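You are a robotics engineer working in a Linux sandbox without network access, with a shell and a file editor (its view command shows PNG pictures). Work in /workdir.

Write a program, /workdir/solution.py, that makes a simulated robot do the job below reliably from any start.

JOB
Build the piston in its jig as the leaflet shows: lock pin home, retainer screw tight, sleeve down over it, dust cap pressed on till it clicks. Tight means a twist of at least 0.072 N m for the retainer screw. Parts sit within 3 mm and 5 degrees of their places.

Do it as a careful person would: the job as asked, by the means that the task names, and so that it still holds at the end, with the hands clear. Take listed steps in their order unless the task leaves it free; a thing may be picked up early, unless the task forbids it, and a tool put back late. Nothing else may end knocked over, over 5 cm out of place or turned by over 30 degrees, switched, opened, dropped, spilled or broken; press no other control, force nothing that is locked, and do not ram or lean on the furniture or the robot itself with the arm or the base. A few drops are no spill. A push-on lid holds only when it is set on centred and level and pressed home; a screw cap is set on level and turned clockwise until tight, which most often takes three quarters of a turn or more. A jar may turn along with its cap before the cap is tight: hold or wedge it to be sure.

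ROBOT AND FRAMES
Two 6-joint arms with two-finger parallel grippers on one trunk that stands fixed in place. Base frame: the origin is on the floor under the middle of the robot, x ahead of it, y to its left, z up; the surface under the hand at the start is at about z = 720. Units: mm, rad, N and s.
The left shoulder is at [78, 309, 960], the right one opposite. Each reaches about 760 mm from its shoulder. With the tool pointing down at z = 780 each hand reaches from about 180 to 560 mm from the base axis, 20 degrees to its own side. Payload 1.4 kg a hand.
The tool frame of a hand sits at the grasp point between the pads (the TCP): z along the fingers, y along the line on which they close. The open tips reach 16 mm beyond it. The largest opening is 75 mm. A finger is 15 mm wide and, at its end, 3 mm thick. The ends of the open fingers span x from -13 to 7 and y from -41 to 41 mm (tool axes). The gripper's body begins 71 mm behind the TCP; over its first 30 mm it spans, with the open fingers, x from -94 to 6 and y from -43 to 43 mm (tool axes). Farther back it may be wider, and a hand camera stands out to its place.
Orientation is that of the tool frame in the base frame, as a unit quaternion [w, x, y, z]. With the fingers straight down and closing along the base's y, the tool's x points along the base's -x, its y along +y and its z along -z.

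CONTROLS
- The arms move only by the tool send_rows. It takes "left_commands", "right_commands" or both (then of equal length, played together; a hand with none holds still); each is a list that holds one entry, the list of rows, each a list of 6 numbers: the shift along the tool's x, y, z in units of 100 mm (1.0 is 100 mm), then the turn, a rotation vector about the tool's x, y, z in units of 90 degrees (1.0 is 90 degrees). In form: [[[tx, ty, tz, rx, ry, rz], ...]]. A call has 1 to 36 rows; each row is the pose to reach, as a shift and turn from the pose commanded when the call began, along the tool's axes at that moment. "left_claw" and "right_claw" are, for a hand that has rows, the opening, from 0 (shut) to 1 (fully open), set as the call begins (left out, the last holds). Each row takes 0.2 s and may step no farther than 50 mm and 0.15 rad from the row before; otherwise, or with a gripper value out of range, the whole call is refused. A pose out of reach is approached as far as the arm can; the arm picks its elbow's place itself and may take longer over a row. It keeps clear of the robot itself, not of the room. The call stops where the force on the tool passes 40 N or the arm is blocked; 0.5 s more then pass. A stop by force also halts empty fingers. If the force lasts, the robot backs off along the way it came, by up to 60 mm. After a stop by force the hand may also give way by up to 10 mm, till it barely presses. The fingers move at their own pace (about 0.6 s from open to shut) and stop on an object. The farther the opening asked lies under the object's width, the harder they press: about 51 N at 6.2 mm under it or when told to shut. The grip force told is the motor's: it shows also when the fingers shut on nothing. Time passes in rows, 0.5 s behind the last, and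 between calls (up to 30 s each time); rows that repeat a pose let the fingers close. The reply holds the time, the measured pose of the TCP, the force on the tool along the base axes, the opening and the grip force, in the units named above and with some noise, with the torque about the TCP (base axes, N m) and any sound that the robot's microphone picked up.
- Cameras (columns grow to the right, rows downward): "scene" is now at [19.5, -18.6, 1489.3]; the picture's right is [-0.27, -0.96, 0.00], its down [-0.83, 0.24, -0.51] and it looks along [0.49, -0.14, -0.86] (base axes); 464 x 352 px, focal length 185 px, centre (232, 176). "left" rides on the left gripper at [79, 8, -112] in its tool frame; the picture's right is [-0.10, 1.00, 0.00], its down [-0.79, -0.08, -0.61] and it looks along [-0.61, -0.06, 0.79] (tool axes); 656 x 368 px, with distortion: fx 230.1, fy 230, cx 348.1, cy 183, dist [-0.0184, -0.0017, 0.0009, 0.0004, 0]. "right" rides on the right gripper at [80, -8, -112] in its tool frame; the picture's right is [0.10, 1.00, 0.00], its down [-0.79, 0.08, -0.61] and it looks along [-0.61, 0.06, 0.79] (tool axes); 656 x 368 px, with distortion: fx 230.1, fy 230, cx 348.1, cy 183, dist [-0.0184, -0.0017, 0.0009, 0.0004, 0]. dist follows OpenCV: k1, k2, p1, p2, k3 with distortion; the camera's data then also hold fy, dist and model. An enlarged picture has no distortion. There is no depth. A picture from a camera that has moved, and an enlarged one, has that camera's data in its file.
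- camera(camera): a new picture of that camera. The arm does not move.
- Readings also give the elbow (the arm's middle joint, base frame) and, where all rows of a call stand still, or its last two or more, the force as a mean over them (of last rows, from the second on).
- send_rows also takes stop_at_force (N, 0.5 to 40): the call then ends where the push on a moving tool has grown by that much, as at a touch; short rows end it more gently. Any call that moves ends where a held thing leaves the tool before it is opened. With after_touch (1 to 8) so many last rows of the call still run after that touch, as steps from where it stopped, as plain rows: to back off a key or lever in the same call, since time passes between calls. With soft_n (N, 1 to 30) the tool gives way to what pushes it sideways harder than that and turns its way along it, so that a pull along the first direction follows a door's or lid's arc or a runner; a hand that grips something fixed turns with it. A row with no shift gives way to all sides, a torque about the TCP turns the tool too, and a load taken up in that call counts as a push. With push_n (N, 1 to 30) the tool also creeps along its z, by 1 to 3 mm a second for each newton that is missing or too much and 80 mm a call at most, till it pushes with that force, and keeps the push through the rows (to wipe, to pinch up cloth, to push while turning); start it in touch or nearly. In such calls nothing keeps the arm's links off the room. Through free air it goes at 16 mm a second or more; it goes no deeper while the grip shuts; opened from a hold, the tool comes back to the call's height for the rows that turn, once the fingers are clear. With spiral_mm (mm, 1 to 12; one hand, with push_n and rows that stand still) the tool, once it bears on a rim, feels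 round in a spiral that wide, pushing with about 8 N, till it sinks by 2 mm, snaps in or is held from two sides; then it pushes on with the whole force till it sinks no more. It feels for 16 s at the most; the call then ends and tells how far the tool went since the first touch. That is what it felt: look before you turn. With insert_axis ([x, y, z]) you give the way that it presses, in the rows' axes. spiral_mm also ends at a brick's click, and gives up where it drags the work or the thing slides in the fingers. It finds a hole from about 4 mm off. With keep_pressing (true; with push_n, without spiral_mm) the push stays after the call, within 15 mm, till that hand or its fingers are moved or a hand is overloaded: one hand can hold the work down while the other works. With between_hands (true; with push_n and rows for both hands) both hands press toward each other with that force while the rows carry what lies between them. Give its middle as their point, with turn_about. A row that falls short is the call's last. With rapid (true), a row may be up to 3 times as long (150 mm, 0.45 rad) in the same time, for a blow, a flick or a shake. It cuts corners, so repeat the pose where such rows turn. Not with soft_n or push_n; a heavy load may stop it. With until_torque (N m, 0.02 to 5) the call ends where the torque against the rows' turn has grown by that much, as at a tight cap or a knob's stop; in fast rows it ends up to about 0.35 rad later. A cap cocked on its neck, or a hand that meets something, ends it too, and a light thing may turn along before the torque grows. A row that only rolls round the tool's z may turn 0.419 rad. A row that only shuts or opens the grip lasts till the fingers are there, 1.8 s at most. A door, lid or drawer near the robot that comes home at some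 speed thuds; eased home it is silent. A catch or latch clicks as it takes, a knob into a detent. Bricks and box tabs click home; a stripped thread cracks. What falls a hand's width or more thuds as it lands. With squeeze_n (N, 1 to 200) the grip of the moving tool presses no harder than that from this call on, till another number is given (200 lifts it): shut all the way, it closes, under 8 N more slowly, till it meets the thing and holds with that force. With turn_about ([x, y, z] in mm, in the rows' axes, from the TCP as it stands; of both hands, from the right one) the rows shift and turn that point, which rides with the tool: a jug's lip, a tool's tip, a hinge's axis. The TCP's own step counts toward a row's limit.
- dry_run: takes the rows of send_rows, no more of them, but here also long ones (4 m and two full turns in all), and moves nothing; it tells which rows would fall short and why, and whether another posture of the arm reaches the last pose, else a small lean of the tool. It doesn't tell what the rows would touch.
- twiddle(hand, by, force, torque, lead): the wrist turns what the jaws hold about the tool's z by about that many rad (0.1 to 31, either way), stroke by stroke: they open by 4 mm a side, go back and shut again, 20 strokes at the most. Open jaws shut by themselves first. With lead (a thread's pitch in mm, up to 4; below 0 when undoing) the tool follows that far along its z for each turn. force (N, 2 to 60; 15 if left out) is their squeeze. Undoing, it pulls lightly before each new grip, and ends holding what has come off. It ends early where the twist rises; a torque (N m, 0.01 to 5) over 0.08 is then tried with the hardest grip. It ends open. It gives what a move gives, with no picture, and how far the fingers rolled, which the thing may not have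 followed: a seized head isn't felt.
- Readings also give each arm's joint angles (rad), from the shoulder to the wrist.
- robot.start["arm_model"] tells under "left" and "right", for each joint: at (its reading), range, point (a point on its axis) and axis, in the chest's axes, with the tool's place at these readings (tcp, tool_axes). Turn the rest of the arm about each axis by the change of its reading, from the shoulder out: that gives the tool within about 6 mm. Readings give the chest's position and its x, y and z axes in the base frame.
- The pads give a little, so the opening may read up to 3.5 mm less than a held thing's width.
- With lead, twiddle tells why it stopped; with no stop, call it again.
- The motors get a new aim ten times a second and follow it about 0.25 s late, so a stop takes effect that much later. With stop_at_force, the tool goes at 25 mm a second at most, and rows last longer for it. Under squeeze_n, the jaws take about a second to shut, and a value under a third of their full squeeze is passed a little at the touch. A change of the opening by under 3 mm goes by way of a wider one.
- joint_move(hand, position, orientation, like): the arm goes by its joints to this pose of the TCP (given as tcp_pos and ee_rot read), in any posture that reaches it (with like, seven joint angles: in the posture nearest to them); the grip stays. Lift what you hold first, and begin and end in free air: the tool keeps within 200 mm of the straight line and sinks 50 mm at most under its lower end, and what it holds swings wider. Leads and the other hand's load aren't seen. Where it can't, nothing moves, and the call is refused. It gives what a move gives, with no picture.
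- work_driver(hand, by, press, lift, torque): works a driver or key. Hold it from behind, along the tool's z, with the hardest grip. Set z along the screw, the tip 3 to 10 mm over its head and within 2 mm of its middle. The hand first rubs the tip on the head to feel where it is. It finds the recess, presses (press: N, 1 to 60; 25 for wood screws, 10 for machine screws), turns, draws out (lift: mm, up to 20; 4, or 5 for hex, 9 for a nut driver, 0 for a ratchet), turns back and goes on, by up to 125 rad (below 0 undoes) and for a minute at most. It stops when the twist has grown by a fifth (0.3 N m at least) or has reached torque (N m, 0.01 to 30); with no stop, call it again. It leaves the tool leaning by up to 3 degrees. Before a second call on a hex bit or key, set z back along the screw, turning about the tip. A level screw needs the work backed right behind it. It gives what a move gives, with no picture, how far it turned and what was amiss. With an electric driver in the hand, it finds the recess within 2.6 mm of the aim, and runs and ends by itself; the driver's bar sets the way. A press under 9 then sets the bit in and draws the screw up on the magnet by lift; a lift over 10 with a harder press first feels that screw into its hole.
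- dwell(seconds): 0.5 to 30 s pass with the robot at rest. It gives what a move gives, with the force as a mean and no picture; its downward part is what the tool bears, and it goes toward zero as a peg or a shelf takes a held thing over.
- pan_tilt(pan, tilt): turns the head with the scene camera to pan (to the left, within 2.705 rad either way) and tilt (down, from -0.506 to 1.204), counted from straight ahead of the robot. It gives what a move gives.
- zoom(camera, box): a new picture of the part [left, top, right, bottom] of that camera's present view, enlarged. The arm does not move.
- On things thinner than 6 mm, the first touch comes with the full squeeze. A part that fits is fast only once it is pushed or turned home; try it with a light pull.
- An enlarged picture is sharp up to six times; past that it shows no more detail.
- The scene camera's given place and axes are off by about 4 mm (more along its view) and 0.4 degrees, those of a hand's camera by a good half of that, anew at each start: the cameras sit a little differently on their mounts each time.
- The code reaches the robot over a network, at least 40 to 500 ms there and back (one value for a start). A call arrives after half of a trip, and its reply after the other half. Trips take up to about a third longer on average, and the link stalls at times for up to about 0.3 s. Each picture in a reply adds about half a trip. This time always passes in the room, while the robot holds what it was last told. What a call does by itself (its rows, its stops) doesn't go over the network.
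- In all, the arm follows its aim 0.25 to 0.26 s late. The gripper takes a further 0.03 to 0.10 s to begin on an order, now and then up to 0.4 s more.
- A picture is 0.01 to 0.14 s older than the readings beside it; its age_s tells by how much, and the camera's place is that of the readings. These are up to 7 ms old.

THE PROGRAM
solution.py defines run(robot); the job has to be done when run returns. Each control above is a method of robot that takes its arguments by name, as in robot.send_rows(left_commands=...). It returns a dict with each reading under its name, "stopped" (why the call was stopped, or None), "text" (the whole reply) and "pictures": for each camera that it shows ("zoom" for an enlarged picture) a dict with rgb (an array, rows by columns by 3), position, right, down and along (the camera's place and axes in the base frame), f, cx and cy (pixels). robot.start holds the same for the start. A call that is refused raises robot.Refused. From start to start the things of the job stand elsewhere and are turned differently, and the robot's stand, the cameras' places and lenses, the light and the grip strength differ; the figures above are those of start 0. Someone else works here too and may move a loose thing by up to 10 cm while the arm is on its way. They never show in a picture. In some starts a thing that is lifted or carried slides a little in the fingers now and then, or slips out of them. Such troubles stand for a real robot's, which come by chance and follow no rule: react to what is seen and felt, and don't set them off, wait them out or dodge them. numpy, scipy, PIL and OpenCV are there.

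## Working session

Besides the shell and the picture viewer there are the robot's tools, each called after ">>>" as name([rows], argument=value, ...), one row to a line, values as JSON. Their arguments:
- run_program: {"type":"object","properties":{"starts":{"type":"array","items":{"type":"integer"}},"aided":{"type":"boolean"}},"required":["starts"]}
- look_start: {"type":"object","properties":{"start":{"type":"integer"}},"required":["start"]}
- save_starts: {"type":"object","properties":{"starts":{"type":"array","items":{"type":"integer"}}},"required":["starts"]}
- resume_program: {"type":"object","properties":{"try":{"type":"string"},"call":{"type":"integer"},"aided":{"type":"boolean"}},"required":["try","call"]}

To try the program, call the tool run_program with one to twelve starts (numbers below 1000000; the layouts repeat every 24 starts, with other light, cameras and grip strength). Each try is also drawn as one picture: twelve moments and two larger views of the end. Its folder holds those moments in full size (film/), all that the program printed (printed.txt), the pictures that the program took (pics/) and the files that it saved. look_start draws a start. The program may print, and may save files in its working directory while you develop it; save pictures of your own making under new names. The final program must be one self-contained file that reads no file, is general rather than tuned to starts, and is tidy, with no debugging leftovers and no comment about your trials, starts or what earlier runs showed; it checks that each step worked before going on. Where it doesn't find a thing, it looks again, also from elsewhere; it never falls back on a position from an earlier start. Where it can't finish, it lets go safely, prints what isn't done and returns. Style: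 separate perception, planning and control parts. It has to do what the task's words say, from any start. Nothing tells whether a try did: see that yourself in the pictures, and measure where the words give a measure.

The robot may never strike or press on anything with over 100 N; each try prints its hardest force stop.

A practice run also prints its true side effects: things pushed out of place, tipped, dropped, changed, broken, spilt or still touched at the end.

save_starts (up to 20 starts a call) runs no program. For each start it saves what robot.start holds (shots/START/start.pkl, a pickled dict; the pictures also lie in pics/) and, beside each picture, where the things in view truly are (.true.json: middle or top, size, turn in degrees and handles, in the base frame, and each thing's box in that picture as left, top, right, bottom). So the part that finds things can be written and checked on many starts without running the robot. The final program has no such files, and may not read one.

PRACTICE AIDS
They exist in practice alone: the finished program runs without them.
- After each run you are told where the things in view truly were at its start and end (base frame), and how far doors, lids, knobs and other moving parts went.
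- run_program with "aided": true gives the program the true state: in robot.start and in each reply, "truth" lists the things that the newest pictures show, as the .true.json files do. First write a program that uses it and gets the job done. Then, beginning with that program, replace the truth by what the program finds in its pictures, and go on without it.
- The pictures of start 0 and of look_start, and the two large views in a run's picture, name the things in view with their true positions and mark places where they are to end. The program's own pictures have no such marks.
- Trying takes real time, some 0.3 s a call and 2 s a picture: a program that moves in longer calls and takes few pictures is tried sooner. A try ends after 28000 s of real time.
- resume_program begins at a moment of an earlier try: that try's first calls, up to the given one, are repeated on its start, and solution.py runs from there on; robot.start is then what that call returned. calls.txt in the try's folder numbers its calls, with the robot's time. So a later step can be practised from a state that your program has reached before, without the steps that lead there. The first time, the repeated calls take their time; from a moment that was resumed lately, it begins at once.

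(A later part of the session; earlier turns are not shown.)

View /workdir/runs/003_start1/leaf.png

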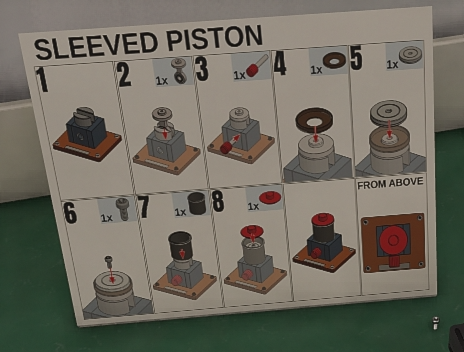

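View /workdir/runs/003_start1/leafd.png

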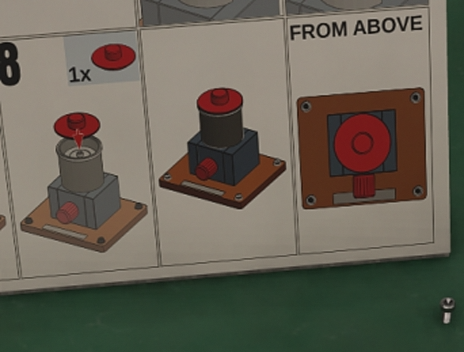

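View /workdir/runs/003_start1/leafc.png

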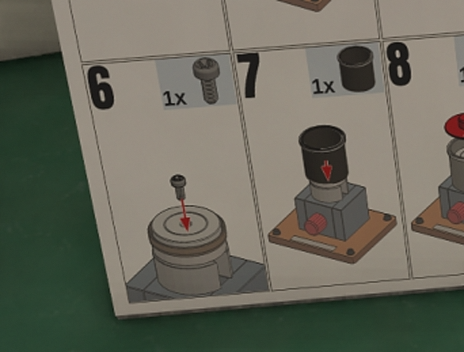

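```bash
cd /workdir; tail -5 runs/026_start9/printed.txt | cut -c1-300; cat dev/st.py; grep -E "stroke|end Mz|grip at" runs/026_start9/printed.txt | sed -n 1,100p | cut -c1-190
```

```text
== checkpoint cap call 2525 t 5385 cpu 428
== real 6492
   [reply 2526] right joints allow a turn about the tool's z of: [2.793, -1.396] ["right joints allow a turn about the tool's z of", 'stops so far']
   [reply 2526] stops so far: 6 ["right joints allow a turn about the tool's z of", 'stops so far']
MOUNTED ['jig', 'rod', 'seal', 'retainer', 'sleeve']
import re,sys,numpy as np,glob,cv2
runs=sys.argv[1:]; ims=[]
for r in runs:
    rows=[];mz=np.nan;gz=np.nan
    for l in open(glob.glob(f'/workdir/runs/{r}*/printed.txt')[0]):
        m=re.search(r'grip at \[(.*)\]',l)
        if m: gz=float(m.group(1).split()[2]); mz=np.nan
        m=re.search(r'end Mz (\S+)',l)
        if m: mz=float(m.group(1))
        m=re.search(r'\] stroke (\d+) height (\S+) twist (\S+)',l)
        if m: rows.append([int(m.group(1)),float(m.group(2)),np.nan if m.group(3)=='None' else float(m.group(3)),mz,gz])
    R=np.array(rows)[:125]; im=np.full((330,1300,3),255,np.uint8); P=lambda i,y:(int(40+10*i),int(270-900*y))
    for y in np.arange(-.05,.3,.05): cv2.line(im,P(0,y),P(125,y),(210,210,210)); cv2.putText(im,'%.2f'%y,(0,P(0,y)[1]),0,.4,(0,0,0))
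    for col,c in ((R[:,1]/20,(0,0,0)),(R[:,2],(0,0,255)),(R[:,3],(255,0,0)),(R[:,4]/20,(0,170,0))):
        for i,y in enumerate(col):
            if np.isfinite(y):
                cv2.circle(im,P(i,y),3,c,-1)
                if c[1]==0 and i and np.isfinite(col[i-1]): cv2.line(im,P(i-1,col[i-1]),P(i,y),c)
    for i in np.flatnonzero(R[:,0]>8): cv2.line(im,P(i,-.05),P(i,-.04),(200,200,0),3)
    cv2.putText(im,r+' black height/20, red twist, blue Mz, green grip z/20',(50,15),0,.5,(0,0,0)); ims.append(im)
cv2.imwrite('/tmp/a.png',np.vstack(ims))
[327 660s] choose_stroke right 15 tilt 10
[327 660s] choose_stroke right 6 tilt 10
[336 686s]   grip at [ 0.54 -0.65  0.89]
[338 694s]   end Mz 0.048 F [4.4 0.7 0.6] w 7.8 off [ 0.24 -2.61  0.19] turn [-0.87 -0.02  0.75]
[339 696s] stroke 15 height 4.42 twist 0.058663869660803135 seat [ 0.18  0.59 97.41]
[344 707s]   grip at [ 0.97 -1.37  2.1 ]
[346 714s]   end Mz -0.000 F [ 0.5 -0.7  3.8] w 8.0 off [ 0.89 -3.62  1.58] turn [-0.91 -0.2   0.63]
[347 716s] stroke 15 height 3.89 twist 0.06755900699013402 seat [ 0.03  1.81 97.47]
[352 728s]   grip at [-0.3  -0.38  2.97]
[354 736s]   end Mz 0.071 F [-1.7 -2.1  2.8] w 7.8 off [-0.23 -2.6   2.53] turn [-1.02 -0.09  0.22]
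[355 738s] stroke 15 height 3.18 twist 0.02920438761017833 seat [ 1.34  1.26 97.38]
[362 754s]   grip at [ 0.21 -0.37  0.89]
[364 761s]   end Mz 0.082 F [-4.  -3.1  3.9] w 8.0 off [ 0.83 -3.58  1.01] turn [-1.35  0.04  0.48]
[365 763s] stroke 15 height 2.18 twist 0.061596793711756685 seat [ 0.32  2.44 97.42]
[370 774s]   grip at [1.62 0.05 2.14]
[372 782s]   end Mz 0.041 F [-2.1 -1.3  4.3] w 7.4 off [-0.93 -0.85  1.4 ] turn [-1.07  0.15  0.45]
[373 784s] stroke 15 height 3.08 twist 0.059132716453826825 seat [ 0.93  1.4  97.49]
[379 797s]   grip at [ 0.39 -1.52  1.13]
[381 805s]   end Mz 0.072 F [-3.3 -3.1  6.8] w 7.6 off [-0.42 -0.65  0.82] turn [-1.05  0.25  0.8 ]
[382 807s] stroke 15 height 3.07 twist 0.093171651177787 seat [ 0.67  1.1  97.5 ]
[387 818s]   grip at [ 1.21 -0.37  1.15]
[389 826s]   end Mz 0.033 F [-5.  -3.1  3.9] w 7.8 off [ 0.45 -2.03  1.02] turn [-1.46  0.2   0.47]
[390 828s] stroke 15 height 0.99 twist 0.06270980156308882 seat [ 0.4   2.48 97.43]
[395 839s]   grip at [1.46 1.22 1.28]
[397 846s]   end Mz 0.052 F [-4.1 -1.8  3.9] w 7.7 off [-1.75  1.79  1.01] turn [-0.95  0.42  0.04]
[398 848s] stroke 15 height 4.33 twist 0.014441815849087694 seat [ 0.45 -0.52 97.4 ]
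[404 862s]   grip at [ 0.44 -0.81  2.14]
[406 870s]   end Mz 0.063 F [-4.8 -3.7  3.5] w 7.6 off [ 0.72 -2.12  2.16] turn [-1.57  0.02 -0.23]
[407 872s] stroke 15 height 0.83 twist -0.002148831348023314 seat [ 0.77  2.23 97.34]
[413 886s]   grip at [ 0.72 -0.53  1.01]
[415 893s]   end Mz 0.022 F [-5.3 -3.4  2.9] w 7.8 off [-0.89  1.38  0.86] turn [-1.19  0.44  0.53]
[416 895s] stroke 15 height 3.07 twist 0.05413620563337106 seat [ 0.4  -0.14 97.5 ]
[420 904s]   grip at [2.19 1.68 1.23]
[422 912s]   end Mz 0.053 F [-4.9 -3.2  4.3] w 8.0 off [-1.01 -1.45  1.62] turn [-1.38  0.39  0.24]
[423 914s] stroke 15 height 0.16 twist 0.041439424466171874 seat [ 0.66  2.38 97.35]
[428 924s]   grip at [-0.22  0.15  3.23]
[430 928s]   end Mz 0.081 F [-5.5 -1.8  2.1] w 8.1 off [-0.93  0.11  0.9 ] turn [-0.42  0.41  1.02]
[431 930s] stroke 6 height 0.73 twist 0.09230159380992266 seat [ 0.83  0.19 97.58]
[437 942s]   grip at [ 1.55 -0.83  1.77]
[439 950s]   end Mz 0.043 F [-4.2 -2.2  3.3] w 8.0 off [ 0.57 -1.52  1.55] turn [-1.58  0.21  0.73]
[440 952s] stroke 15 height -0.88 twist 0.089067044534686 seat [ 0.12  2.68 97.43]
[445 962s]   grip at [ 0.38 -1.35  2.7 ]
[447 966s]   end Mz 0.061 F [-3.2 -1.4  5.1] w 7.7 off [ 0.43 -0.92  1.59] turn [-0.52 -0.03  0.64]
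[448 968s] stroke 6 height 0.87 twist 0.06793505053929098 seat [ 0.85  0.36 97.37]
[453 977s]   grip at [ 0.15 -0.63  1.01]
[455 985s]   end Mz -0.008 F [-4.  -1.8  4.1] w 7.7 off [-0.66  0.48  0.82] turn [-1.26  0.29  0.69]
[456 987s] stroke 15 height 1.08 twist 0.08731993888249338 seat [ 0.57  0.05 97.39]
[462 1001s]   grip at [-0.31 -0.37  2.42]
[464 1009s]   end Mz 0.053 F [-3.7 -3.1  3.9] w 7.3 off [ 0.79 -2.67  2.26] turn [-1.89  0.08  0.24]
[465 1011s] stroke 15 height 0.66 twist 0.04844191519840617 seat [ 0.37  2.78 97.41]
[472 1026s]   grip at [ 0.32 -1.05  0.97]
[474 1034s]   end Mz 0.053 F [-3.6 -3.2  4.8] w 7.8 off [ 1.09 -2.75  1.12] turn [-2.16  0.11  0.43]
[475 1036s] stroke 15 height 0.26 twist 0.06997395955254058 seat [ 0.6   2.92 97.36]
[480 1046s]   grip at [ 0.12 -1.66  0.51]
[482 1050s]   end Mz 0.160 F [-0.6 -1.3  6.4] w 7.7 off [ 0.15 -1.48  0.23] turn [-1.03  0.13  1.34]
[483 1052s] stroke 6 height -0.81 twist 0.12421567915128984 seat [ 0.59  1.5  97.4 ]
[487 1058s]   grip at [ 0.16 -1.58  2.65]
[489 1063s]   end Mz 0.082 F [-4.7 -2.1  2.5] w 7.5 off [ 1.06 -1.09  2.16] turn [-1.21 -0.31  1.34]
[490 1065s] stroke 6 height -0.90 twist 0.11641115536542736 seat [ 0.08  0.97 97.41]
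[497 1078s]   grip at [-0.42 -0.8   0.47]
[499 1082s]   end Mz 0.132 F [-4.3 -1.3  6.2] w 7.7 off [ 0.71 -1.44  0.06] turn [-1.04  0.01  1.37]
[500 1084s] stroke 6 height -0.84 twist 0.12704825877802775 seat [ 0.07  1.4  97.38]
[508 1100s]   grip at [-1.23 -0.72  1.25]
[510 1104s]   end Mz 0.022 F [-5.1 -2.2  3.2] w 6.7 off [ 5.78 -0.55  1.47] turn [-0.73 -1.16  0.22]
[511 1106s] stroke 6 height -0.78 twist 0.03820968948033408 seat [ 0.37  1.32 97.4 ]
[517 1117s]   grip at [-1.21 -0.9   0.41]
[519 1122s]   end Mz 0.182 F [-5.2 -2.3  3.3] w 7.6 off [ 0.26 -1.57  0.51] turn [-1.14  0.01  1.39]
[520 1124s] stroke 6 height -0.85 twist 0.12595671708747877 seat [ 0.33  1.51 97.41]
[526 1134s]   grip at [ 0.47 -0.28  0.16]
[528 1139s]   end Mz 0.171 F [-3.4 -1.6  5.3] w 7.5 off [-1.87 -1.2   0.23] turn [-1.11  0.45  1.29]
[529 1141s] stroke 6 height -0.84 twist 0.11344254547529484 seat [ 0.23  1.13 97.4 ]
[535 1151s]   grip at [-0.36 -1.82  0.83]
[537 1156s]   end Mz 0.181 F [-1.4 -0.8  6. ] w 7.4 off [-1.12 -1.12  0.84] turn [-1.12  0.27  1.47]
[538 1158s] stroke 6 height -0.68 twist 0.12809008363794352 seat [ 0.1   1.05 97.4 ]
[543 1166s]   grip at [ 0.12 -1.77  1.47]
[545 1171s]   end Mz 0.171 F [-2.1 -1.3  6.2] w 7.6 off [-1.56 -1.36  0.7 ] turn [-1.06  0.32  1.41]
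[546 1173s] stroke 6 height -0.84 twist 0.12575905495059078 seat [ 0.24  1.24 97.4 ]
[550 1179s]   grip at [-0.27 -1.41  0.95]
[552 1183s]   end Mz 0.202 F [-5.3 -2.9  3.1] w 7.4 off [-0.99 -1.1   0.73] turn [-1.02  0.34  1.37]
[553 1186s] stroke 6 height -0.66 twist 0.12222813057691428 seat [ 0.21  1.17 97.38]
[559 1196s]   grip at [ 0.07 -0.12  0.84]
[561 1201s]   end Mz 0.132 F [-5.7 -1.7  3.9] w 7.8 off [-1.4  -1.17  0.91] turn [-1.15  0.51  1.44]
[562 1203s] stroke 6 height -0.65 twist 0.12424881087313784 seat [ 0.26  1.31 97.39]
[567 1211s]   grip at [ 0.97 -0.56  0.83]
[569 1216s]   end Mz 0.161 F [-2.9 -0.7  7.4] w 7.5 off [-2.56  0.23  0.85] turn [-0.96  0.61  1.42]
[570 1218s] stroke 6 height 0.70 twist 0.11645241427914811 seat [ 0.27 -0.33 97.41]
[575 1227s]   grip at [ 1.13 -2.31  1.46]
[577 1235s]   end Mz 0.224 F [-5.8 -2.3  2.9] w 7.4 off [-1.48  1.74  1.28] turn [-2.04  0.41  1.27]
[578 1237s] stroke 15 height -0.10 twist 0.11722419578287087 seat [-0.79  1.98 97.4 ]
[584 1249s]   grip at [ 0.2  -0.65  0.75]
[586 1254s]   end Mz 0.162 F [-5.3 -1.5  3.4] w 7.7 off [-1.05 -0.6   0.61] turn [-0.88  0.17  1.5 ]
[587 1256s] stroke 6 height 1.09 twist 0.13174274431570904 seat [ 0.54 -0.03 97.49]
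[594 1270s]   grip at [ 0.87 -0.01  1.37]
[596 1278s]   end Mz 0.151 F [-3.8 -1.5  4.1] w 7.6 off [-4.31  5.18  0.64] turn [-1.13  1.17  1.36]
[597 1280s] stroke 15 height 1.59 twist 0.10793465974542558 seat [ 0.55 -0.54 97.42]
[605 1298s]   grip at [-0.59 -1.37  1.68]
[609 1307s] stroke 15 height 5.68 twist None seat [-0.95  1.93 97.39]
[615 1317s]   grip at [ 0.5  -0.91  0.39]
[617 1322s]   end Mz 0.242 F [-5.1 -1.8  2.4] w 7.4 off [ 0.16 -2.22  0.59] turn [-1.34  0.33  1.46]
[618 1324s] stroke 6 height -0.51 twist 0.11976033715591539 seat [-0.92  1.9  97.4 ]
```

```bash
cd /workdir; for d in runs/015_start* runs/026_start*; do echo $d $(stat -c '%w | %y' $d/solution.py | cut -c12-19,50-58) $(stat -c %y $d/printed.txt | cut -c12-19) $(ls $d/survey.pkl >/dev/null 2>&1 && stat -c %y $d/survey.pkl | cut -c12-19); done; free -m; nproc; df -h /workdir | tail -1; du -sh runs; head -5 runs/026_start9/calls.txt | cut -c1-200
```

```text
runs/015_start0 16:51:1116:51:11. 16:51:15 16:51:22
runs/015_start1 16:51:3816:51:38. 16:51:42 16:51:48
runs/015_start10 16:50:3816:50:38. 16:50:44 16:50:50
runs/015_start11 16:50:3416:50:34. 16:50:40 16:50:49
runs/015_start2 16:51:3816:51:38. 16:51:42 16:51:47
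runs/015_start3 16:51:3816:51:38. 16:51:42 16:51:46
runs/015_start4 16:51:0916:51:09. 16:51:14 16:51:21
runs/015_start5 16:51:4116:51:41. 16:51:45 16:51:49
runs/015_start6 16:50:3716:50:37. 16:50:43 16:50:51
runs/015_start7 16:50:3916:50:39. 16:50:45 16:50:52
runs/015_start8 16:51:1316:51:13. 16:51:20 16:51:27
runs/015_start9 16:51:0816:51:08. 16:51:13 16:51:19
runs/026_start0 20:06:4320:06:43. 22:06:09
runs/026_start3 20:06:4020:06:40. 20:31:14
runs/026_start6 20:06:4220:06:42. 22:06:20
runs/026_start9 20:06:4220:06:42. 21:55:01
               total        used        free      shared  buff/cache   available
Mem:            3987         330        3694          13         172        3656
Swap:              0           0           0
2
/dev/vda        252G  4.5G   77G   6% /
3.0G	runs
1 1.0 s joint_move
2 1.1 s zoom
3 2.6 s joint_move
4 2.7 s zoom
5 4.1 s pan_tilt
```

```bash
cd /workdir; W=150 dev/p.sh 026_start9 0 326 | grep -v reply | head -230
```

```text
[12 4s] pick_out {'jig': [523.0, -153.0, 760.0], 'stand': [610.0, -403.0, 755.0], 'driver': [608.0, -403.0, 843.0], 'board': [392.0, -355.0, 727.0], '
== checkpoint woken call 47 t 134 cpu 30
[47 134s] choose rod right hold 0 LAY cost 6.7 spare 17 tilt -14 slope 2 | tilt -14 slope 0
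[49 140s] examine rod right True moved [-2.98  0.19  0.  ] turn [ 2.79  0.74 -0.17] dz 0.4 scores [0.36 0.32 0.17 0.18 0.2 ]
[50 144s] line r off [-2.18 -0.27 -1.22] rot [-0.2   0.48  1.04]
[51 146s] line r off [-0.14 -0.05  0.38] rot [-0.3   0.1  -0.44]
[52 146s] examine rod right True moved [ 0.01 -0.16  0.  ] turn [ 0.08 -0.34 -0.05] dz -0.7 scores [0.47 0.37 0.19 0.2  0.19]
[53 150s] line r off [-0.13 -0.23  0.43] rot [-0.04 -0.02  0.01]
[54 152s] advance (-0.3,) off [-0.74 -0.69  0.43] rot [-0.17  0.2  -0.08]
[55 154s] jaws r 0 -> 45.6
[56 157s] line r off [ 0.91  0.59 -1.63] rot [-0.17  0.2   0.01]
rod: the right arm was stopped: stopped in row 20 (right hand): the held thing left the tool; the commanded pose is now the measured one
[66 168s] pick_out {'rod': [265.0, -137.0, 741.0]}
[66 168s] choose rod right hold 0 LAY cost 6.9 spare 17 tilt -3 slope 0 | tilt -10 slope 9
[67 174s] jaws r 75.0 -> 75.0
[69 179s] examine rod right True moved [-1.71  0.86  0.  ] turn [1.19 2.34 0.27] dz 0.6 scores [0.42 0.38 0.22 0.31 0.28]
[70 184s] line r off [-0.96 -0.66 -0.46] rot [-0.22  0.25 -0.04]
[71 186s] line r off [ 0.87 -0.29  0.51] rot [ 0.06 -0.17  0.1 ]
[72 186s] examine rod right True moved [-0.97 -0.26  0.  ] turn [0.36 0.26 0.6 ] dz -0.9 scores [0.47 0.43 0.25 0.25 0.29]
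[73 190s] line r off [ 0.14 -0.51 -0.62] rot [ 0.12 -0.22 -0.12]
[74 192s] jaws r 0 -> 45.9
[75 195s] line r off [-0.41 -0.63 -1.83] rot [-0.25  0.28  0.03]
[79 204s] line r off [1.68 1.47 0.08] rot [ 0.43 -0.12  0.14]
[81 207s] jaws r 65.1 -> 64.7
[82 210s] line r off [-1.07 -1.89 -2.58] rot [-0.34  0.5   0.14]
[82 210s] choose rod right hold 0 seat cost 4.6 spare 17 tilt -37 slope 0 | tilt 48 slope 0
[83 213s] jaws r 75.0 -> 74.7
[85 220s] examine rod right True moved [2.79 3.12 0.  ] turn [ 1.18 -1.62  0.07] dz -0.2 scores [0.4  0.4  0.21 0.26 0.29]
[86 225s] line r off [-0.65 -0.15  0.15] rot [-0.59  0.4  -0.47]
[87 227s] line r off [2.62 0.72 1.27] rot [ 0.13 -0.22 -0.08]
[88 227s] examine rod right True moved [-0.57  0.75  0.  ] turn [-0.19  0.43 -0.23] dz 0.0 scores [0.43 0.43 0.21 0.24 0.28]
[89 232s] line r off [0.83 0.64 0.21] rot [-0.06  0.14 -0.31]
[90 234s] advance (-0.3,) off [-0.8  -0.48 -1.24] rot [-0.17  0.63 -0.4 ]
[91 236s] jaws r 0 -> 45.9
[92 238s] line r off [-2.7  -0.76 -3.9 ] rot [-0.25  1.05 -0.04]
[100 264s] measure rod tip [-2.77 -2.38 76.16] axis [1.05 0.63] spin 179.3
[101 267s] line r off [ 0.17 -1.35 -0.82] rot [-0.51  0.13 -0.11]
[108 284s] line_up True lead 1 miss [ 0.76  0.19 -0.79 -0.2  -0.57  0.04]
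[112 284s] measure rod tip [ 1.92  1.   71.89] axis [-0.08 -0.27] spin -180.0
[112 284s] line_up False lead 1 miss [ 0.25 -0.93 -0.35 -0.21 -0.66 -0.05]
[113 287s] advance (1.0,) off [-1.81 -0.17 -1.28] rot [ 0.18  1.35 -0.09]
[114 289s]   lean F 0.0 off [-1.37 -1.35 -1.84] rot [-0.27  0.76 -0.09] read [ 3.2 -0.2 -0.2]
[115 291s]   lean F 0.0 off [-1.64 -1.57  0.85] rot [-0.25  0.5  -0.23] read [ 0.2  0.  -0.2]
[116 293s]   lean F 0.0 off [-1.03 -1.76  0.52] rot [-0.28  0.37 -0.24] read [-0.6 -1.   0.1]
[117 294s]   lean F 0.0 off [-0.99 -1.46  0.92] rot [-0.17  0.26 -0.16] read [ 0.  -0.2  0.4]
[118 296s]   lean F 0.0 off [-1.14 -1.12  0.48] rot [-0.12  0.61 -0.15] read [0.  0.  0.2]
[119 298s]   lean F 0.0 off [-1.1  -1.32  1.21] rot [-0.16  0.32 -0.24] read [-0.1 -0.9 -0.1]
[120 300s]   lean F 0.0 off [-1.13 -0.95  3.74] rot [-0.13  0.35 -0.17] read [-2.1 -0.5  3.2]
[121 302s]   lean F 0.0 off [-1.03 -1.1   3.73] rot [-0.06  0.34 -0.19] read [-1.9 -1.   3.2]
[122 304s]   lean F 1.2 off [-1.29 -0.85  3.73] rot [-0.01  0.38 -0.15] read [-0.3 -0.4  5.2]
[123 307s]   lean F 2.1 off [-0.94 -0.78  3.55] rot [-0.03  0.3  -0.2 ] read [ 0.9 -1.7  6.3]
[124 310s]   lean F 2.2 off [-0.65 -0.19  3.6 ] rot [ 0.12  0.32 -0.26] read [-3.1 -1.6  5.9]
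[125 314s]   lean F 3.2 off [-0.49 -0.38  3.4 ] rot [ 0.01  0.27 -0.26] read [-3.6 -1.1  7.8]
[126 317s]   lean F 4.3 off [-0.33 -0.86  3.  ] rot [-0.13  0.28 -0.35] read [-1.7 -2.8 10. ]
[127 321s]   lean F 5.9 off [-0.33 -1.41  2.7 ] rot [-0.21  0.25 -0.31] read [-4.3 -2.2 10.1]
[128 324s]   lean F 8.2 off [-0.78 -1.56  2.52] rot [-0.29  0.34 -0.39] read [ 0.5 -3.3 15. ]
[129 328s]   lean F 8.3 off [-0.47 -1.    2.51] rot [-0.2   0.31 -0.33] read [-3.4 -3.2 13.4]
[129 328s] feed False left 1.5
[134 329s] measure rod tip [-0.12 -0.54  7.37] axis [0.54 0.59] spin 179.3
[136 333s] jaws r 57.1 -> 56.9
[137 336s] line r off [ -4.    -0.77 -10.21] rot [-0.18  1.65 -0.05]
[141 336s] inspect rod score 0.40 edges 0.52 worst 0.47 col 0.97 [  0.23  -0.15   0.14   0.05   0.02 179.17] misfit [0.14 0.27 0.04]
== checkpoint rod call 141 t 336 cpu 66
== real 332
[141 336s] choose pin right hold 1 LAY cost 9.7 spare 17 tilt 39 slope 1 | tilt 30 slope 5
[143 348s] jaws r 75.0 -> 74.8
[145 353s] examine pin right True moved [-7.26 -0.07  0.  ] turn [2.17 0.22 6.38] dz -5.8 scores [0.43 0.38]
pin: no hand can get at the pin
pin: no hand can get at the pin
pin: no hand can get at the pin
pin: no hand can get at the pin
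pin: no hand can get at the pin
pin: no hand can get at the pin
FAILED pin the pin is not home after 6 tries
== checkpoint pin call 145 t 353 cpu 69
== real 345
[145 353s] choose seal right hold 0 seat cost 2.0 spare 17 tilt 14 slope 0 | tilt 14 slope 0
[147 359s] examine seal right True moved [-0.16 -2.16  0.  ] turn [0.04 0.54 0.08] dz 5.0 scores [0.58]
[148 361s] line r off [-1.97 -2.33 -3.61] rot [-0.14  0.48 -0.26]
[149 363s] line r off [-0.29 -0.01  0.11] rot [-0.11  0.02  0.09]
[150 363s] examine seal right True moved [0.44 0.19 0.  ] turn [ 0.04  0.31 -0.03] dz -0.8 scores [0.67]
[151 365s] line r off [-0.16 -0.68  0.  ] rot [-0.08 -0.07 -0.26]
[152 367s] advance (-0.3,) off [-0.38 -0.96  0.55] rot [-0.06  0.   -0.29]
[153 369s] jaws r 0 -> 48.0
[154 372s] line r off [-1.99 -0.38 -0.28] rot [-0.    0.24 -0.05]
[161 389s] measure seal tip [ 3.03  1.17 19.07] axis [-3.11 -0.16] spin -149.7
[162 393s] line r off [-0.1  -2.3  -2.78] rot [-0.54  0.45 -0.39]
[171 416s] line_up True lead 1 miss [ 1.28  1.14 -0.12 -0.28 -0.35  0.53]
[175 416s] measure seal tip [-0.12 -2.15  8.88] axis [-0.28  0.79] spin -150.4
[176 420s] line_up True lead 1 miss [-0.64 -0.57  0.09 -0.   -0.33  0.06]
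[180 420s] measure seal tip [-2.36 -0.66 10.45] axis [0.2  0.26] spin -149.9
[180 420s] line_up False lead 1 miss [-0.96  0.02  0.05 -0.04 -0.31 -0.04]
[181 423s] advance (1.0,) off [-0.05 -0.58  2.58] rot [-0.05  0.69  0.11]
[182 425s] advance (3.0,) off [-0.08 -0.8   2.45] rot [-0.03  0.69  0.05]
[184 428s] line r off [-0.58 -2.2   1.17] rot [-0.21  0.1  -0.24]
[188 428s] measure seal tip [-0.75  1.51 16.54] axis [-2.22 -0.67] spin -150.2
[189 432s] line r off [1.86 0.01 1.56] rot [ 0.18 -0.22 -0.06]
[192 440s] line_up True lead 1 miss [-0.18  0.32  0.   -0.41 -0.1   0.06]
[196 440s] measure seal tip [-1.96  0.17  9.11] axis [0.32 0.23] spin -150.1
[201 454s] line_up True lead 1 miss [-0.24 -1.07  0.28 -0.02 -0.18  0.2 ]
[205 454s] measure seal tip [-1.81 -1.28  9.53] axis [0.4  0.61] spin -150.1
[205 454s] line_up False lead 1 miss [-0.38 -1.24  0.3  -0.28 -0.16  0.08]
[206 457s] advance (1.0,) off [-0.22 -0.42  1.92] rot [ 0.29  0.39 -0.22]
[207 459s]   lean F 0.0 off [ 0.54 -0.21  1.05] rot [ 0.08  0.09 -0.04] read [2.7 0.7 4.8]
[207 459s] feed True left 0.0
[212 460s] measure seal tip [-0.93 -0.04  0.54] axis [-0.52 -0.62] spin -150.1
[214 466s] jaws r 58.6 -> 58.9
[215 468s] line r off [-0.69 -1.03  0.03] rot [-0.03  0.08 -0.01]
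[219 468s] inspect seal score 0.53 edges 0.56 worst 0.55 col 0.95 [  -0.74    0.18    0.02    0.18   -0.67 -150.09] misfit [0.02 0.76 0.51]
== checkpoint seal call 219 t 468 cpu 85
== real 525
[219 468s] choose retainer right hold 0 seat cost 2.8 spare 18 tilt 15 slope 0 | tilt 15 slope 0
[221 478s] jaws r 75.0 -> 74.6
[223 483s] examine retainer right True moved [ 1.07 -3.16  0.  ] turn [-0.14  0.08  0.01] dz -0.1 scores [0.72]
[224 485s] line r off [-1.91 -0.01 -3.56] rot [-0.01  0.5   0.12]
[225 487s] line r off [-0.46 -0.21 -0.87] rot [-0.02  0.26 -0.08]
[226 487s] examine retainer right True moved [ 0.34 -0.34  0.  ] turn [-0.16  0.08 -0.06] dz -0.2 scores [0.78]
[227 489s] line r off [-0.27 -0.14 -0.05] rot [-0.01 -0.15  0.05]
[228 491s] jaws r 0 -> 42.6
[229 494s] line r off [-1.93  0.48 -0.55] rot [ 0.02  0.14 -0.06]
[236 516s] measure retainer tip [-3.61 -5.73 21.12] axis [0.83 0.14] spin 18.9
[237 519s] line r off [2.62 0.2  2.65] rot [-0.04 -0.43  0.04]
[239 524s] line_up True lead 1 miss [-0.59  0.59  0.03  0.01 -0.05  0.1 ]
[243 524s] measure retainer tip [ 2.65 -1.35 11.31] axis [-0.7   0.58] spin 19.8
[250 542s] line_up True lead 1 miss [-0.54 -1.18  0.25 -0.07  0.03  0.04]
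[254 542s] measure retainer tip [2.54 0.28 8.32] axis [-0.87 -0.07] spin 20.0
[261 560s] line_up True lead 1 miss [ 1.08  0.35 -0.15 -0.36 -0.04  0.85]
[265 560s] measure retainer tip [1.41 1.34 9.43] axis [-0.65 -0.24] spin 19.0
[266 564s] line_up True lead 1 miss [-0.39  0.45  0.06 -0.01  0.13 -0.57]
[267 566s] advance (1.0,) off [-0.18  0.23  0.89] rot [-0.12 -0.13  0.94]
[267 566s] feed True left 0.9
[272 568s] measure retainer tip [0.34 0.09 3.09] axis [-0.05 -0.01] spin 20.9
[274 572s] jaws r 54.2 -> 53.8
[275 576s] line r off [-0.94 -0.56 -5.69] rot [-0.05  0.31 -0.04]
[279 576s] inspect retainer score 0.58 edges 0.67 worst 0.65 col 0.77 [-0.09  0.12  0.21 -0.24 -0.07 20.95] misfit [0.21 0.15 0.25]
== checkpoint retainer call 279 t 576 cpu 100
== real 689
[279 576s] choose screw right hold 0 seat cost 2.0 spare 18 tilt 20 slope 0 | tilt 20 slope 0
[281 586s] jaws r 75.0 -> 74.8
[283 589s] examine screw right True moved [-0.31  2.36  0.  ] turn [-0.    0.01 -0.  ] dz 0.4 scores [0.65]
[284 591s] line r off [ 0.68  0.51 -0.19] rot [ 0.17 -0.23 -0.23]
[285 594s] line r off [ 1.7  -0.3   1.32] rot [ 0.19 -0.48  0.05]
[286 594s] examine screw right True moved [-0.49 -0.12  0.  ] turn [0.17 0.03 0.04] dz -1.1 scores [0.63]
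[287 596s] line r off [-1.6  -0.49  0.08] rot [ 0.23  0.37 -0.07]
[288 598s] advance (-0.3,) off [-1.68 -1.28 -0.25] rot [ 0.14  0.49 -0.25]
[289 599s] line r off [ 0.24 -0.14 -1.7 ] rot [-0.19 -0.11  0.04]
[290 601s] line r off [-1.93 -0.5   0.05] rot [-0.12  0.35  0.07]
[291 603s] advance (-0.3,) off [-1.68 -0.85  0.87] rot [-0.18  0.3   0.1 ]
[292 605s] line r off [1.01 0.97 1.18] rot [ 0.12 -0.16  0.01]
[293 607s] line r off [-1.57 -1.43 -2.11] rot [-0.27  0.35  0.05]
[294 609s] line r off [-0.12  0.02 -0.87] rot [-0.1   0.12  0.  ]
[295 611s] line r off [ 0.37 -0.63  0.09] rot [-0.    0.1  -0.02]
[296 613s] advance (-0.3,) off [-0.01 -1.16 -0.44] rot [-0.09  0.24 -0.05]
[297 615s] jaws r 0 -> 8.0
[298 618s] line r off [ 0.28  1.   -0.03] rot [-0.15  0.05  0.16]
[305 634s] measure screw tip [-2.59  0.76 24.44] axis [ 3.42 -1.1 ] spin -69.9
[306 639s] line r off [ 0.05  1.26 -0.69] rot [ 0.27  0.34 -0.11]
[309 647s] line_up True lead 1 miss [ 0.07  1.09  0.06  0.04 -0.07 -0.34]
[313 647s] measure screw tip [ 0.93 -0.77 15.66] axis [0.91 0.26] spin -69.2
[313 647s] line_up False lead 1 miss [ 0.37  0.35  0.12  0.53 -0.52 -0.39]
[314 650s] advance (1.0,) off [-0.75 -1.11  0.14] rot [-1.08  1.3   0.69]
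[315 652s]   lean F 0.0 off [-1.59  0.79 -1.97] rot [-0.19  0.48 -0.23] read [ 4.   1.9 -1.4]
[315 652s] feed True left -3.0
[320 653s] measure screw tip [-0.27  0.94  4.37] axis [ 1.33 -0.55] spin -70.3
[322 658s] jaws r 18.8 -> 18.9
[323 660s] line r off [2.48 0.34 1.59] rot [ 0.05 -0.58 -0.2 ]
```

```bash
cd /workdir; grep -n "checkpoint" runs/026_start0/printed.txt runs/026_start9/printed.txt runs/026_start6/printed.txt runs/026_start3/printed.txt | cut -c1-120; awk '/checkpoint sleeve/{f=1} f' runs/026_start9/printed.txt | grep -v -E "  reg |  load |  seated|mean force|joints allow|stops so far:" | sed -E "s/ \[['\"].*$//" | cut -c1-150 | sed -n 14,75p
```

```text
runs/026_start0/printed.txt:21:== checkpoint woken call 47 t 149 cpu 29
runs/026_start0/printed.txt:121:== checkpoint rod call 113 t 294 cpu 50
runs/026_start0/printed.txt:324:== checkpoint pin call 246 t 558 cpu 82
runs/026_start0/printed.txt:408:== checkpoint seal call 299 t 664 cpu 99
runs/026_start0/printed.txt:634:== checkpoint retainer call 454 t 911 cpu 124
runs/026_start0/printed.txt:4636:== checkpoint screw call 2390 t 5147 cpu 373
runs/026_start0/printed.txt:4742:== checkpoint sleeve call 2460 t 5288 cpu 399
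runs/026_start0/printed.txt:5372:== checkpoint cap call 2756 t 6047 cpu 480
runs/026_start9/printed.txt:21:== checkpoint woken call 47 t 134 cpu 30
runs/026_start9/printed.txt:173:== checkpoint rod call 141 t 336 cpu 66
runs/026_start9/printed.txt:190:== checkpoint pin call 145 t 353 cpu 69
runs/026_start9/printed.txt:299:== checkpoint seal call 219 t 468 cpu 85
runs/026_start9/printed.txt:387:== checkpoint retainer call 279 t 576 cpu 100
runs/026_start9/printed.txt:4412:== checkpoint screw call 2225 t 4654 cpu 335
runs/026_start9/printed.txt:4482:== checkpoint sleeve call 2267 t 4721 cpu 349
runs/026_start9/printed.txt:5059:== checkpoint cap call 2525 t 5385 cpu 428
runs/026_start6/printed.txt:22:== checkpoint woken call 48 t 158 cpu 35
runs/026_start6/printed.txt:295:== checkpoint rod call 218 t 606 cpu 93
runs/026_start6/printed.txt:416:== checkpoint pin call 293 t 771 cpu 111
runs/026_start6/printed.txt:478:== checkpoint seal call 330 t 850 cpu 129
runs/026_start6/printed.txt:560:== checkpoint retainer call 383 t 948 cpu 143
runs/026_start3/printed.txt:21:== checkpoint woken call 47 t 144 cpu 35
runs/026_start3/printed.txt:334:== checkpoint rod call 214 t 560 cpu 76
runs/026_start3/printed.txt:770:== checkpoint pin call 408 t 1030 cpu 144
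runs/026_start3/printed.txt:900:== checkpoint seal call 467 t 1136 cpu 159
runs/026_start3/printed.txt:1028:== checkpoint retainer call 525 t 1247 cpu 178
runs/026_start3/printed.txt:1214:== checkpoint screw call 578 t 1370 cpu 182
[2295 4803s] measure cap tip [0.86 1.54 7.67] axis [-1.77 -0.29] spin -0.0
[2297 4815s] line_up True lead 1 miss [-0.23  0.15  0.19  0.53  0.68  0.01]
[2301 4815s] measure cap tip [ 0.68 -1.2   8.93] axis [-1.6   0.53] spin -0.0
[2301 4815s] line_up False lead 1 miss [0.7  0.88 0.22 0.48 0.64 0.02]
[2302 4820s] advance (1.0,) off [-0.54 -0.88 -0.42] rot [-0.78 -0.93 -0.2 ]
[2302 4820s] feed True left -0.4
[2307 4822s] measure cap tip [ 1.33 -0.56  4.39] axis [-1.45  0.26] spin -0.0
[2309 4827s] line l off [ 1.05 -5.01  3.48] rot [-1.37 -0.44 -0.44]
[2313 4827s] measure cap tip [ 2.61 -5.53 18.94] axis [-0.32  1.18] spin -0.5
[2318 4843s] line_up True lead 1 miss [-0.49 -0.86  0.51 -0.26 -0.25 -0.06]
[2322 4843s] measure cap tip [0.72 0.57 7.22] axis [-0.65 -0.19] spin 0.2
[2324 4850s] line_up True lead 1 miss [ 0.27  0.27  0.15  0.32 -0.05 -0.7 ]
[2328 4850s] measure cap tip [ 0.79 -0.69  8.92] axis [-0.65  0.66] spin 1.1
[2328 4850s] line_up False lead 1 miss [ 0.26  0.22  0.2   0.34  0.01 -0.73]
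[2329 4853s] advance (1.0,) off [-0.08  0.1  -1.55] rot [-0.48  0.12  1.06]
[2329 4853s] feed True left -1.6
[2334 4854s] measure cap tip [ 0.11 -0.15  1.67] axis [-0.11 -0.26] spin 1.1
[2336 4859s] jaws l 31.8 -> 32.1
[2337 4862s] line l off [ 2.42 -1.67  7.16] rot [-1.05 -0.93 -0.01]
[2341 4862s] inspect cap score 0.44 edges 0.49 worst 0.42 col 0.87 [ 0.11 -0.06  1.38 -0.23  0.93  1.05] misfit [1.38 0.13 0.96]
[2341 4862s] push right cost 1.6 z [ 0.31  0.12 -0.94] y [-0.34  0.94  0.01] lever [0.34]
[2343 4874s] jaws r 0 -> 23.8
[2346 4883s] line_up True lead 1 miss [-0.55  0.51  0.09  0.33 -0.45 -0.15]
[2347 4885s]   lean F 0.0 off [ 1.36 -0.2  -1.29] rot [ 0.31  0.17 -0.31] read [3.7 0.7 0.4]
[2348 4887s]   lean F 0.0 off [2.8  2.48 5.14] rot [ 0.49 -0.72  0.16] read [4.1 0.6 3.6]
[2349 4888s]   lean F 1.2 off [3.15 0.26 3.93] rot [ 0.43 -0.73 -0.15] read [2.2 0.8 6.2]
[2350 4892s]   lean F 2.2 off [1.13 3.01 3.54] rot [ 0.65 -0.37 -0.48] read [ 2.6 -0.3  4.5]
[2351 4895s]   lean F 2.6 off [0.14 0.53 3.25] rot [ 0.03 -0.16  0.15] read [2.1 3.2 5.1]
[2352 4899s]   lean F 3.4 off [-0.09  0.18  3.03] rot [-0.07 -0.1   0.04] read [-0.9  1.8  6.1]
[2353 4902s]   lean F 4.5 off [-0.38 -0.07  2.89] rot [-0.14 -0.05  0.24] read [1.5 2.5 7.8]
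[2354 4906s]   lean F 6.0 off [-0.52 -0.12  2.78] rot [-0.13  0.02 -0.53] read [0.1 2.9 8.1]
[2355 4909s]   lean F 8.2 off [-0.88 -0.34  2.45] rot [-0.17  0.07  0.17] read [ 1.8  2.3 11.8]
[2356 4912s]   lean F 8.1 off [0.35 1.2  4.28] rot [ 0.19 -0.18 -0.88] read [ 0.9  0.1 12.3]
[2357 4916s]   lean F 11.2 off [-0.69  0.03  3.52] rot [-0.14  0.01  0.19] read [ 2.5  2.2 15.1]
[2358 4919s]   lean F 15.6 off [-1.35 -0.14  3.1 ] rot [-0.1   0.19 -0.36] read [-1.1 -0.3 18.1]
[2359 4923s]   lean F 21.6 off [-3.84 -1.2   0.83] rot [-0.36  0.8   0.41] read [ 1.3  1.3 25.2]
[2360 4926s]   lean F 21.6 off [-4.31  1.45  4.02] rot [ 0.51  0.96 -0.94] read [ 0.4 -0.8 25.4]
cap: the right arm was stopped: stopped in row 7 (right hand): the arm was blocked (hand on something outside); the commanded pose is now the measured
[2364 4932s] jaws r 0.0 -> 0.0
[2365 4935s] line r off [-1.19  0.66 -3.96] rot [-0.14  0.37 -0.  ]
[2371 4949s] inspect cap score 0.39 edges 0.45 worst 0.34 col 0.83 [-0.05 -0.16  1.88 -0.07  0.5   1.05] misfit [1.88 0.16 0.51]
[2371 4949s] push right cost 1.6 z [ 0.31  0.12 -0.94] y [-0.34  0.94  0.01] lever [0.34]
[2373 4960s] jaws r 0 -> 0.0
[2377 4971s] line_up True lead 1 miss [ 0.19 -0.58  0.14  0.32 -0.47 -0.07]
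[2378 4973s]   lean F 0.0 off [ 1.19  2.99 -1.03] rot [ 0.35 -0.13  0.22] read [3.8 2.  0.1]
[2379 4975s]   lean F 0.0 off [1.51 3.   4.37] rot [ 0.41 -0.55  0.29] read [2.4 1.7 5.5]
[2380 4977s]   lean F 0.0 off [1.68 3.   6.87] rot [ 0.5  -0.65  0.29] read [0.3 0.9 8. ]
[2381 4978s]   lean F 1.2 off [1.49 2.86 4.53] rot [ 0.39 -0.51  0.17] read [-1.7 -0.1  6.5]
[2382 4982s]   lean F 2.2 off [1.24 1.38 4.62] rot [ 0.05 -0.53  0.35] read [1.2 2.7 7.6]
[2383 4985s]   lean F 2.5 off [0.71 0.92 4.36] rot [-0.09 -0.39  0.27] read [-0.5  2.5  7. ]
[2384 4989s]   lean F 3.4 off [-0.06  0.21  4.18] rot [-0.21 -0.09  0.35] read [-1.8  1.8  5.7]
[2385 4992s]   lean F 4.5 off [-0.27  0.07  3.98] rot [-0.22 -0.07  0.27] read [0.2 2.3 8.2]
[2386 4996s]   lean F 6.0 off [-0.55 -0.27  3.74] rot [-0.29 -0.01  0.32] read [ 0.9  3.  10. ]
[2387 4999s]   lean F 8.2 off [-0.86  0.07  3.65] rot [-0.34  0.03  0.05] read [-0.2  2.5 11.8]
[2388 5002s]   lean F 11.3 off [-1.16 -0.25  3.2 ] rot [-0.38  0.12  0.34] read [-0.2  2.6 15.2]
[2389 5006s]   lean F 15.6 off [-1.71 -0.59  2.47] rot [-0.5   0.38  0.25] read [ 0.4  2.  20.5]
[2390 5009s]   lean F 15.5 off [-1.1   1.13  4.22] rot [ 0.77  0.48 -1.  ] read [-0.6  0.4 20.9]
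[2391 5013s]   lean F 21.6 off [-4.14 -1.04  0.99] rot [-0.48  1.01  0.54] read [-1.6  1.  25.8]
[2392 5016s]   lean F 21.6 off [-4.37  1.54  3.27] rot [ 0.72  1.15 -0.81] read [ 0.3  0.3 27. ]
cap: the right arm was stopped: stopped in row 6 (right hand): the arm was blocked (hand on something outside); the commanded pose is now the measured
[2396 5022s] jaws r 0.0 -> 0.0
[2397 5025s] line r off [-1.08  0.56 -5.75] rot [-0.17  0.43 -0.02]
```

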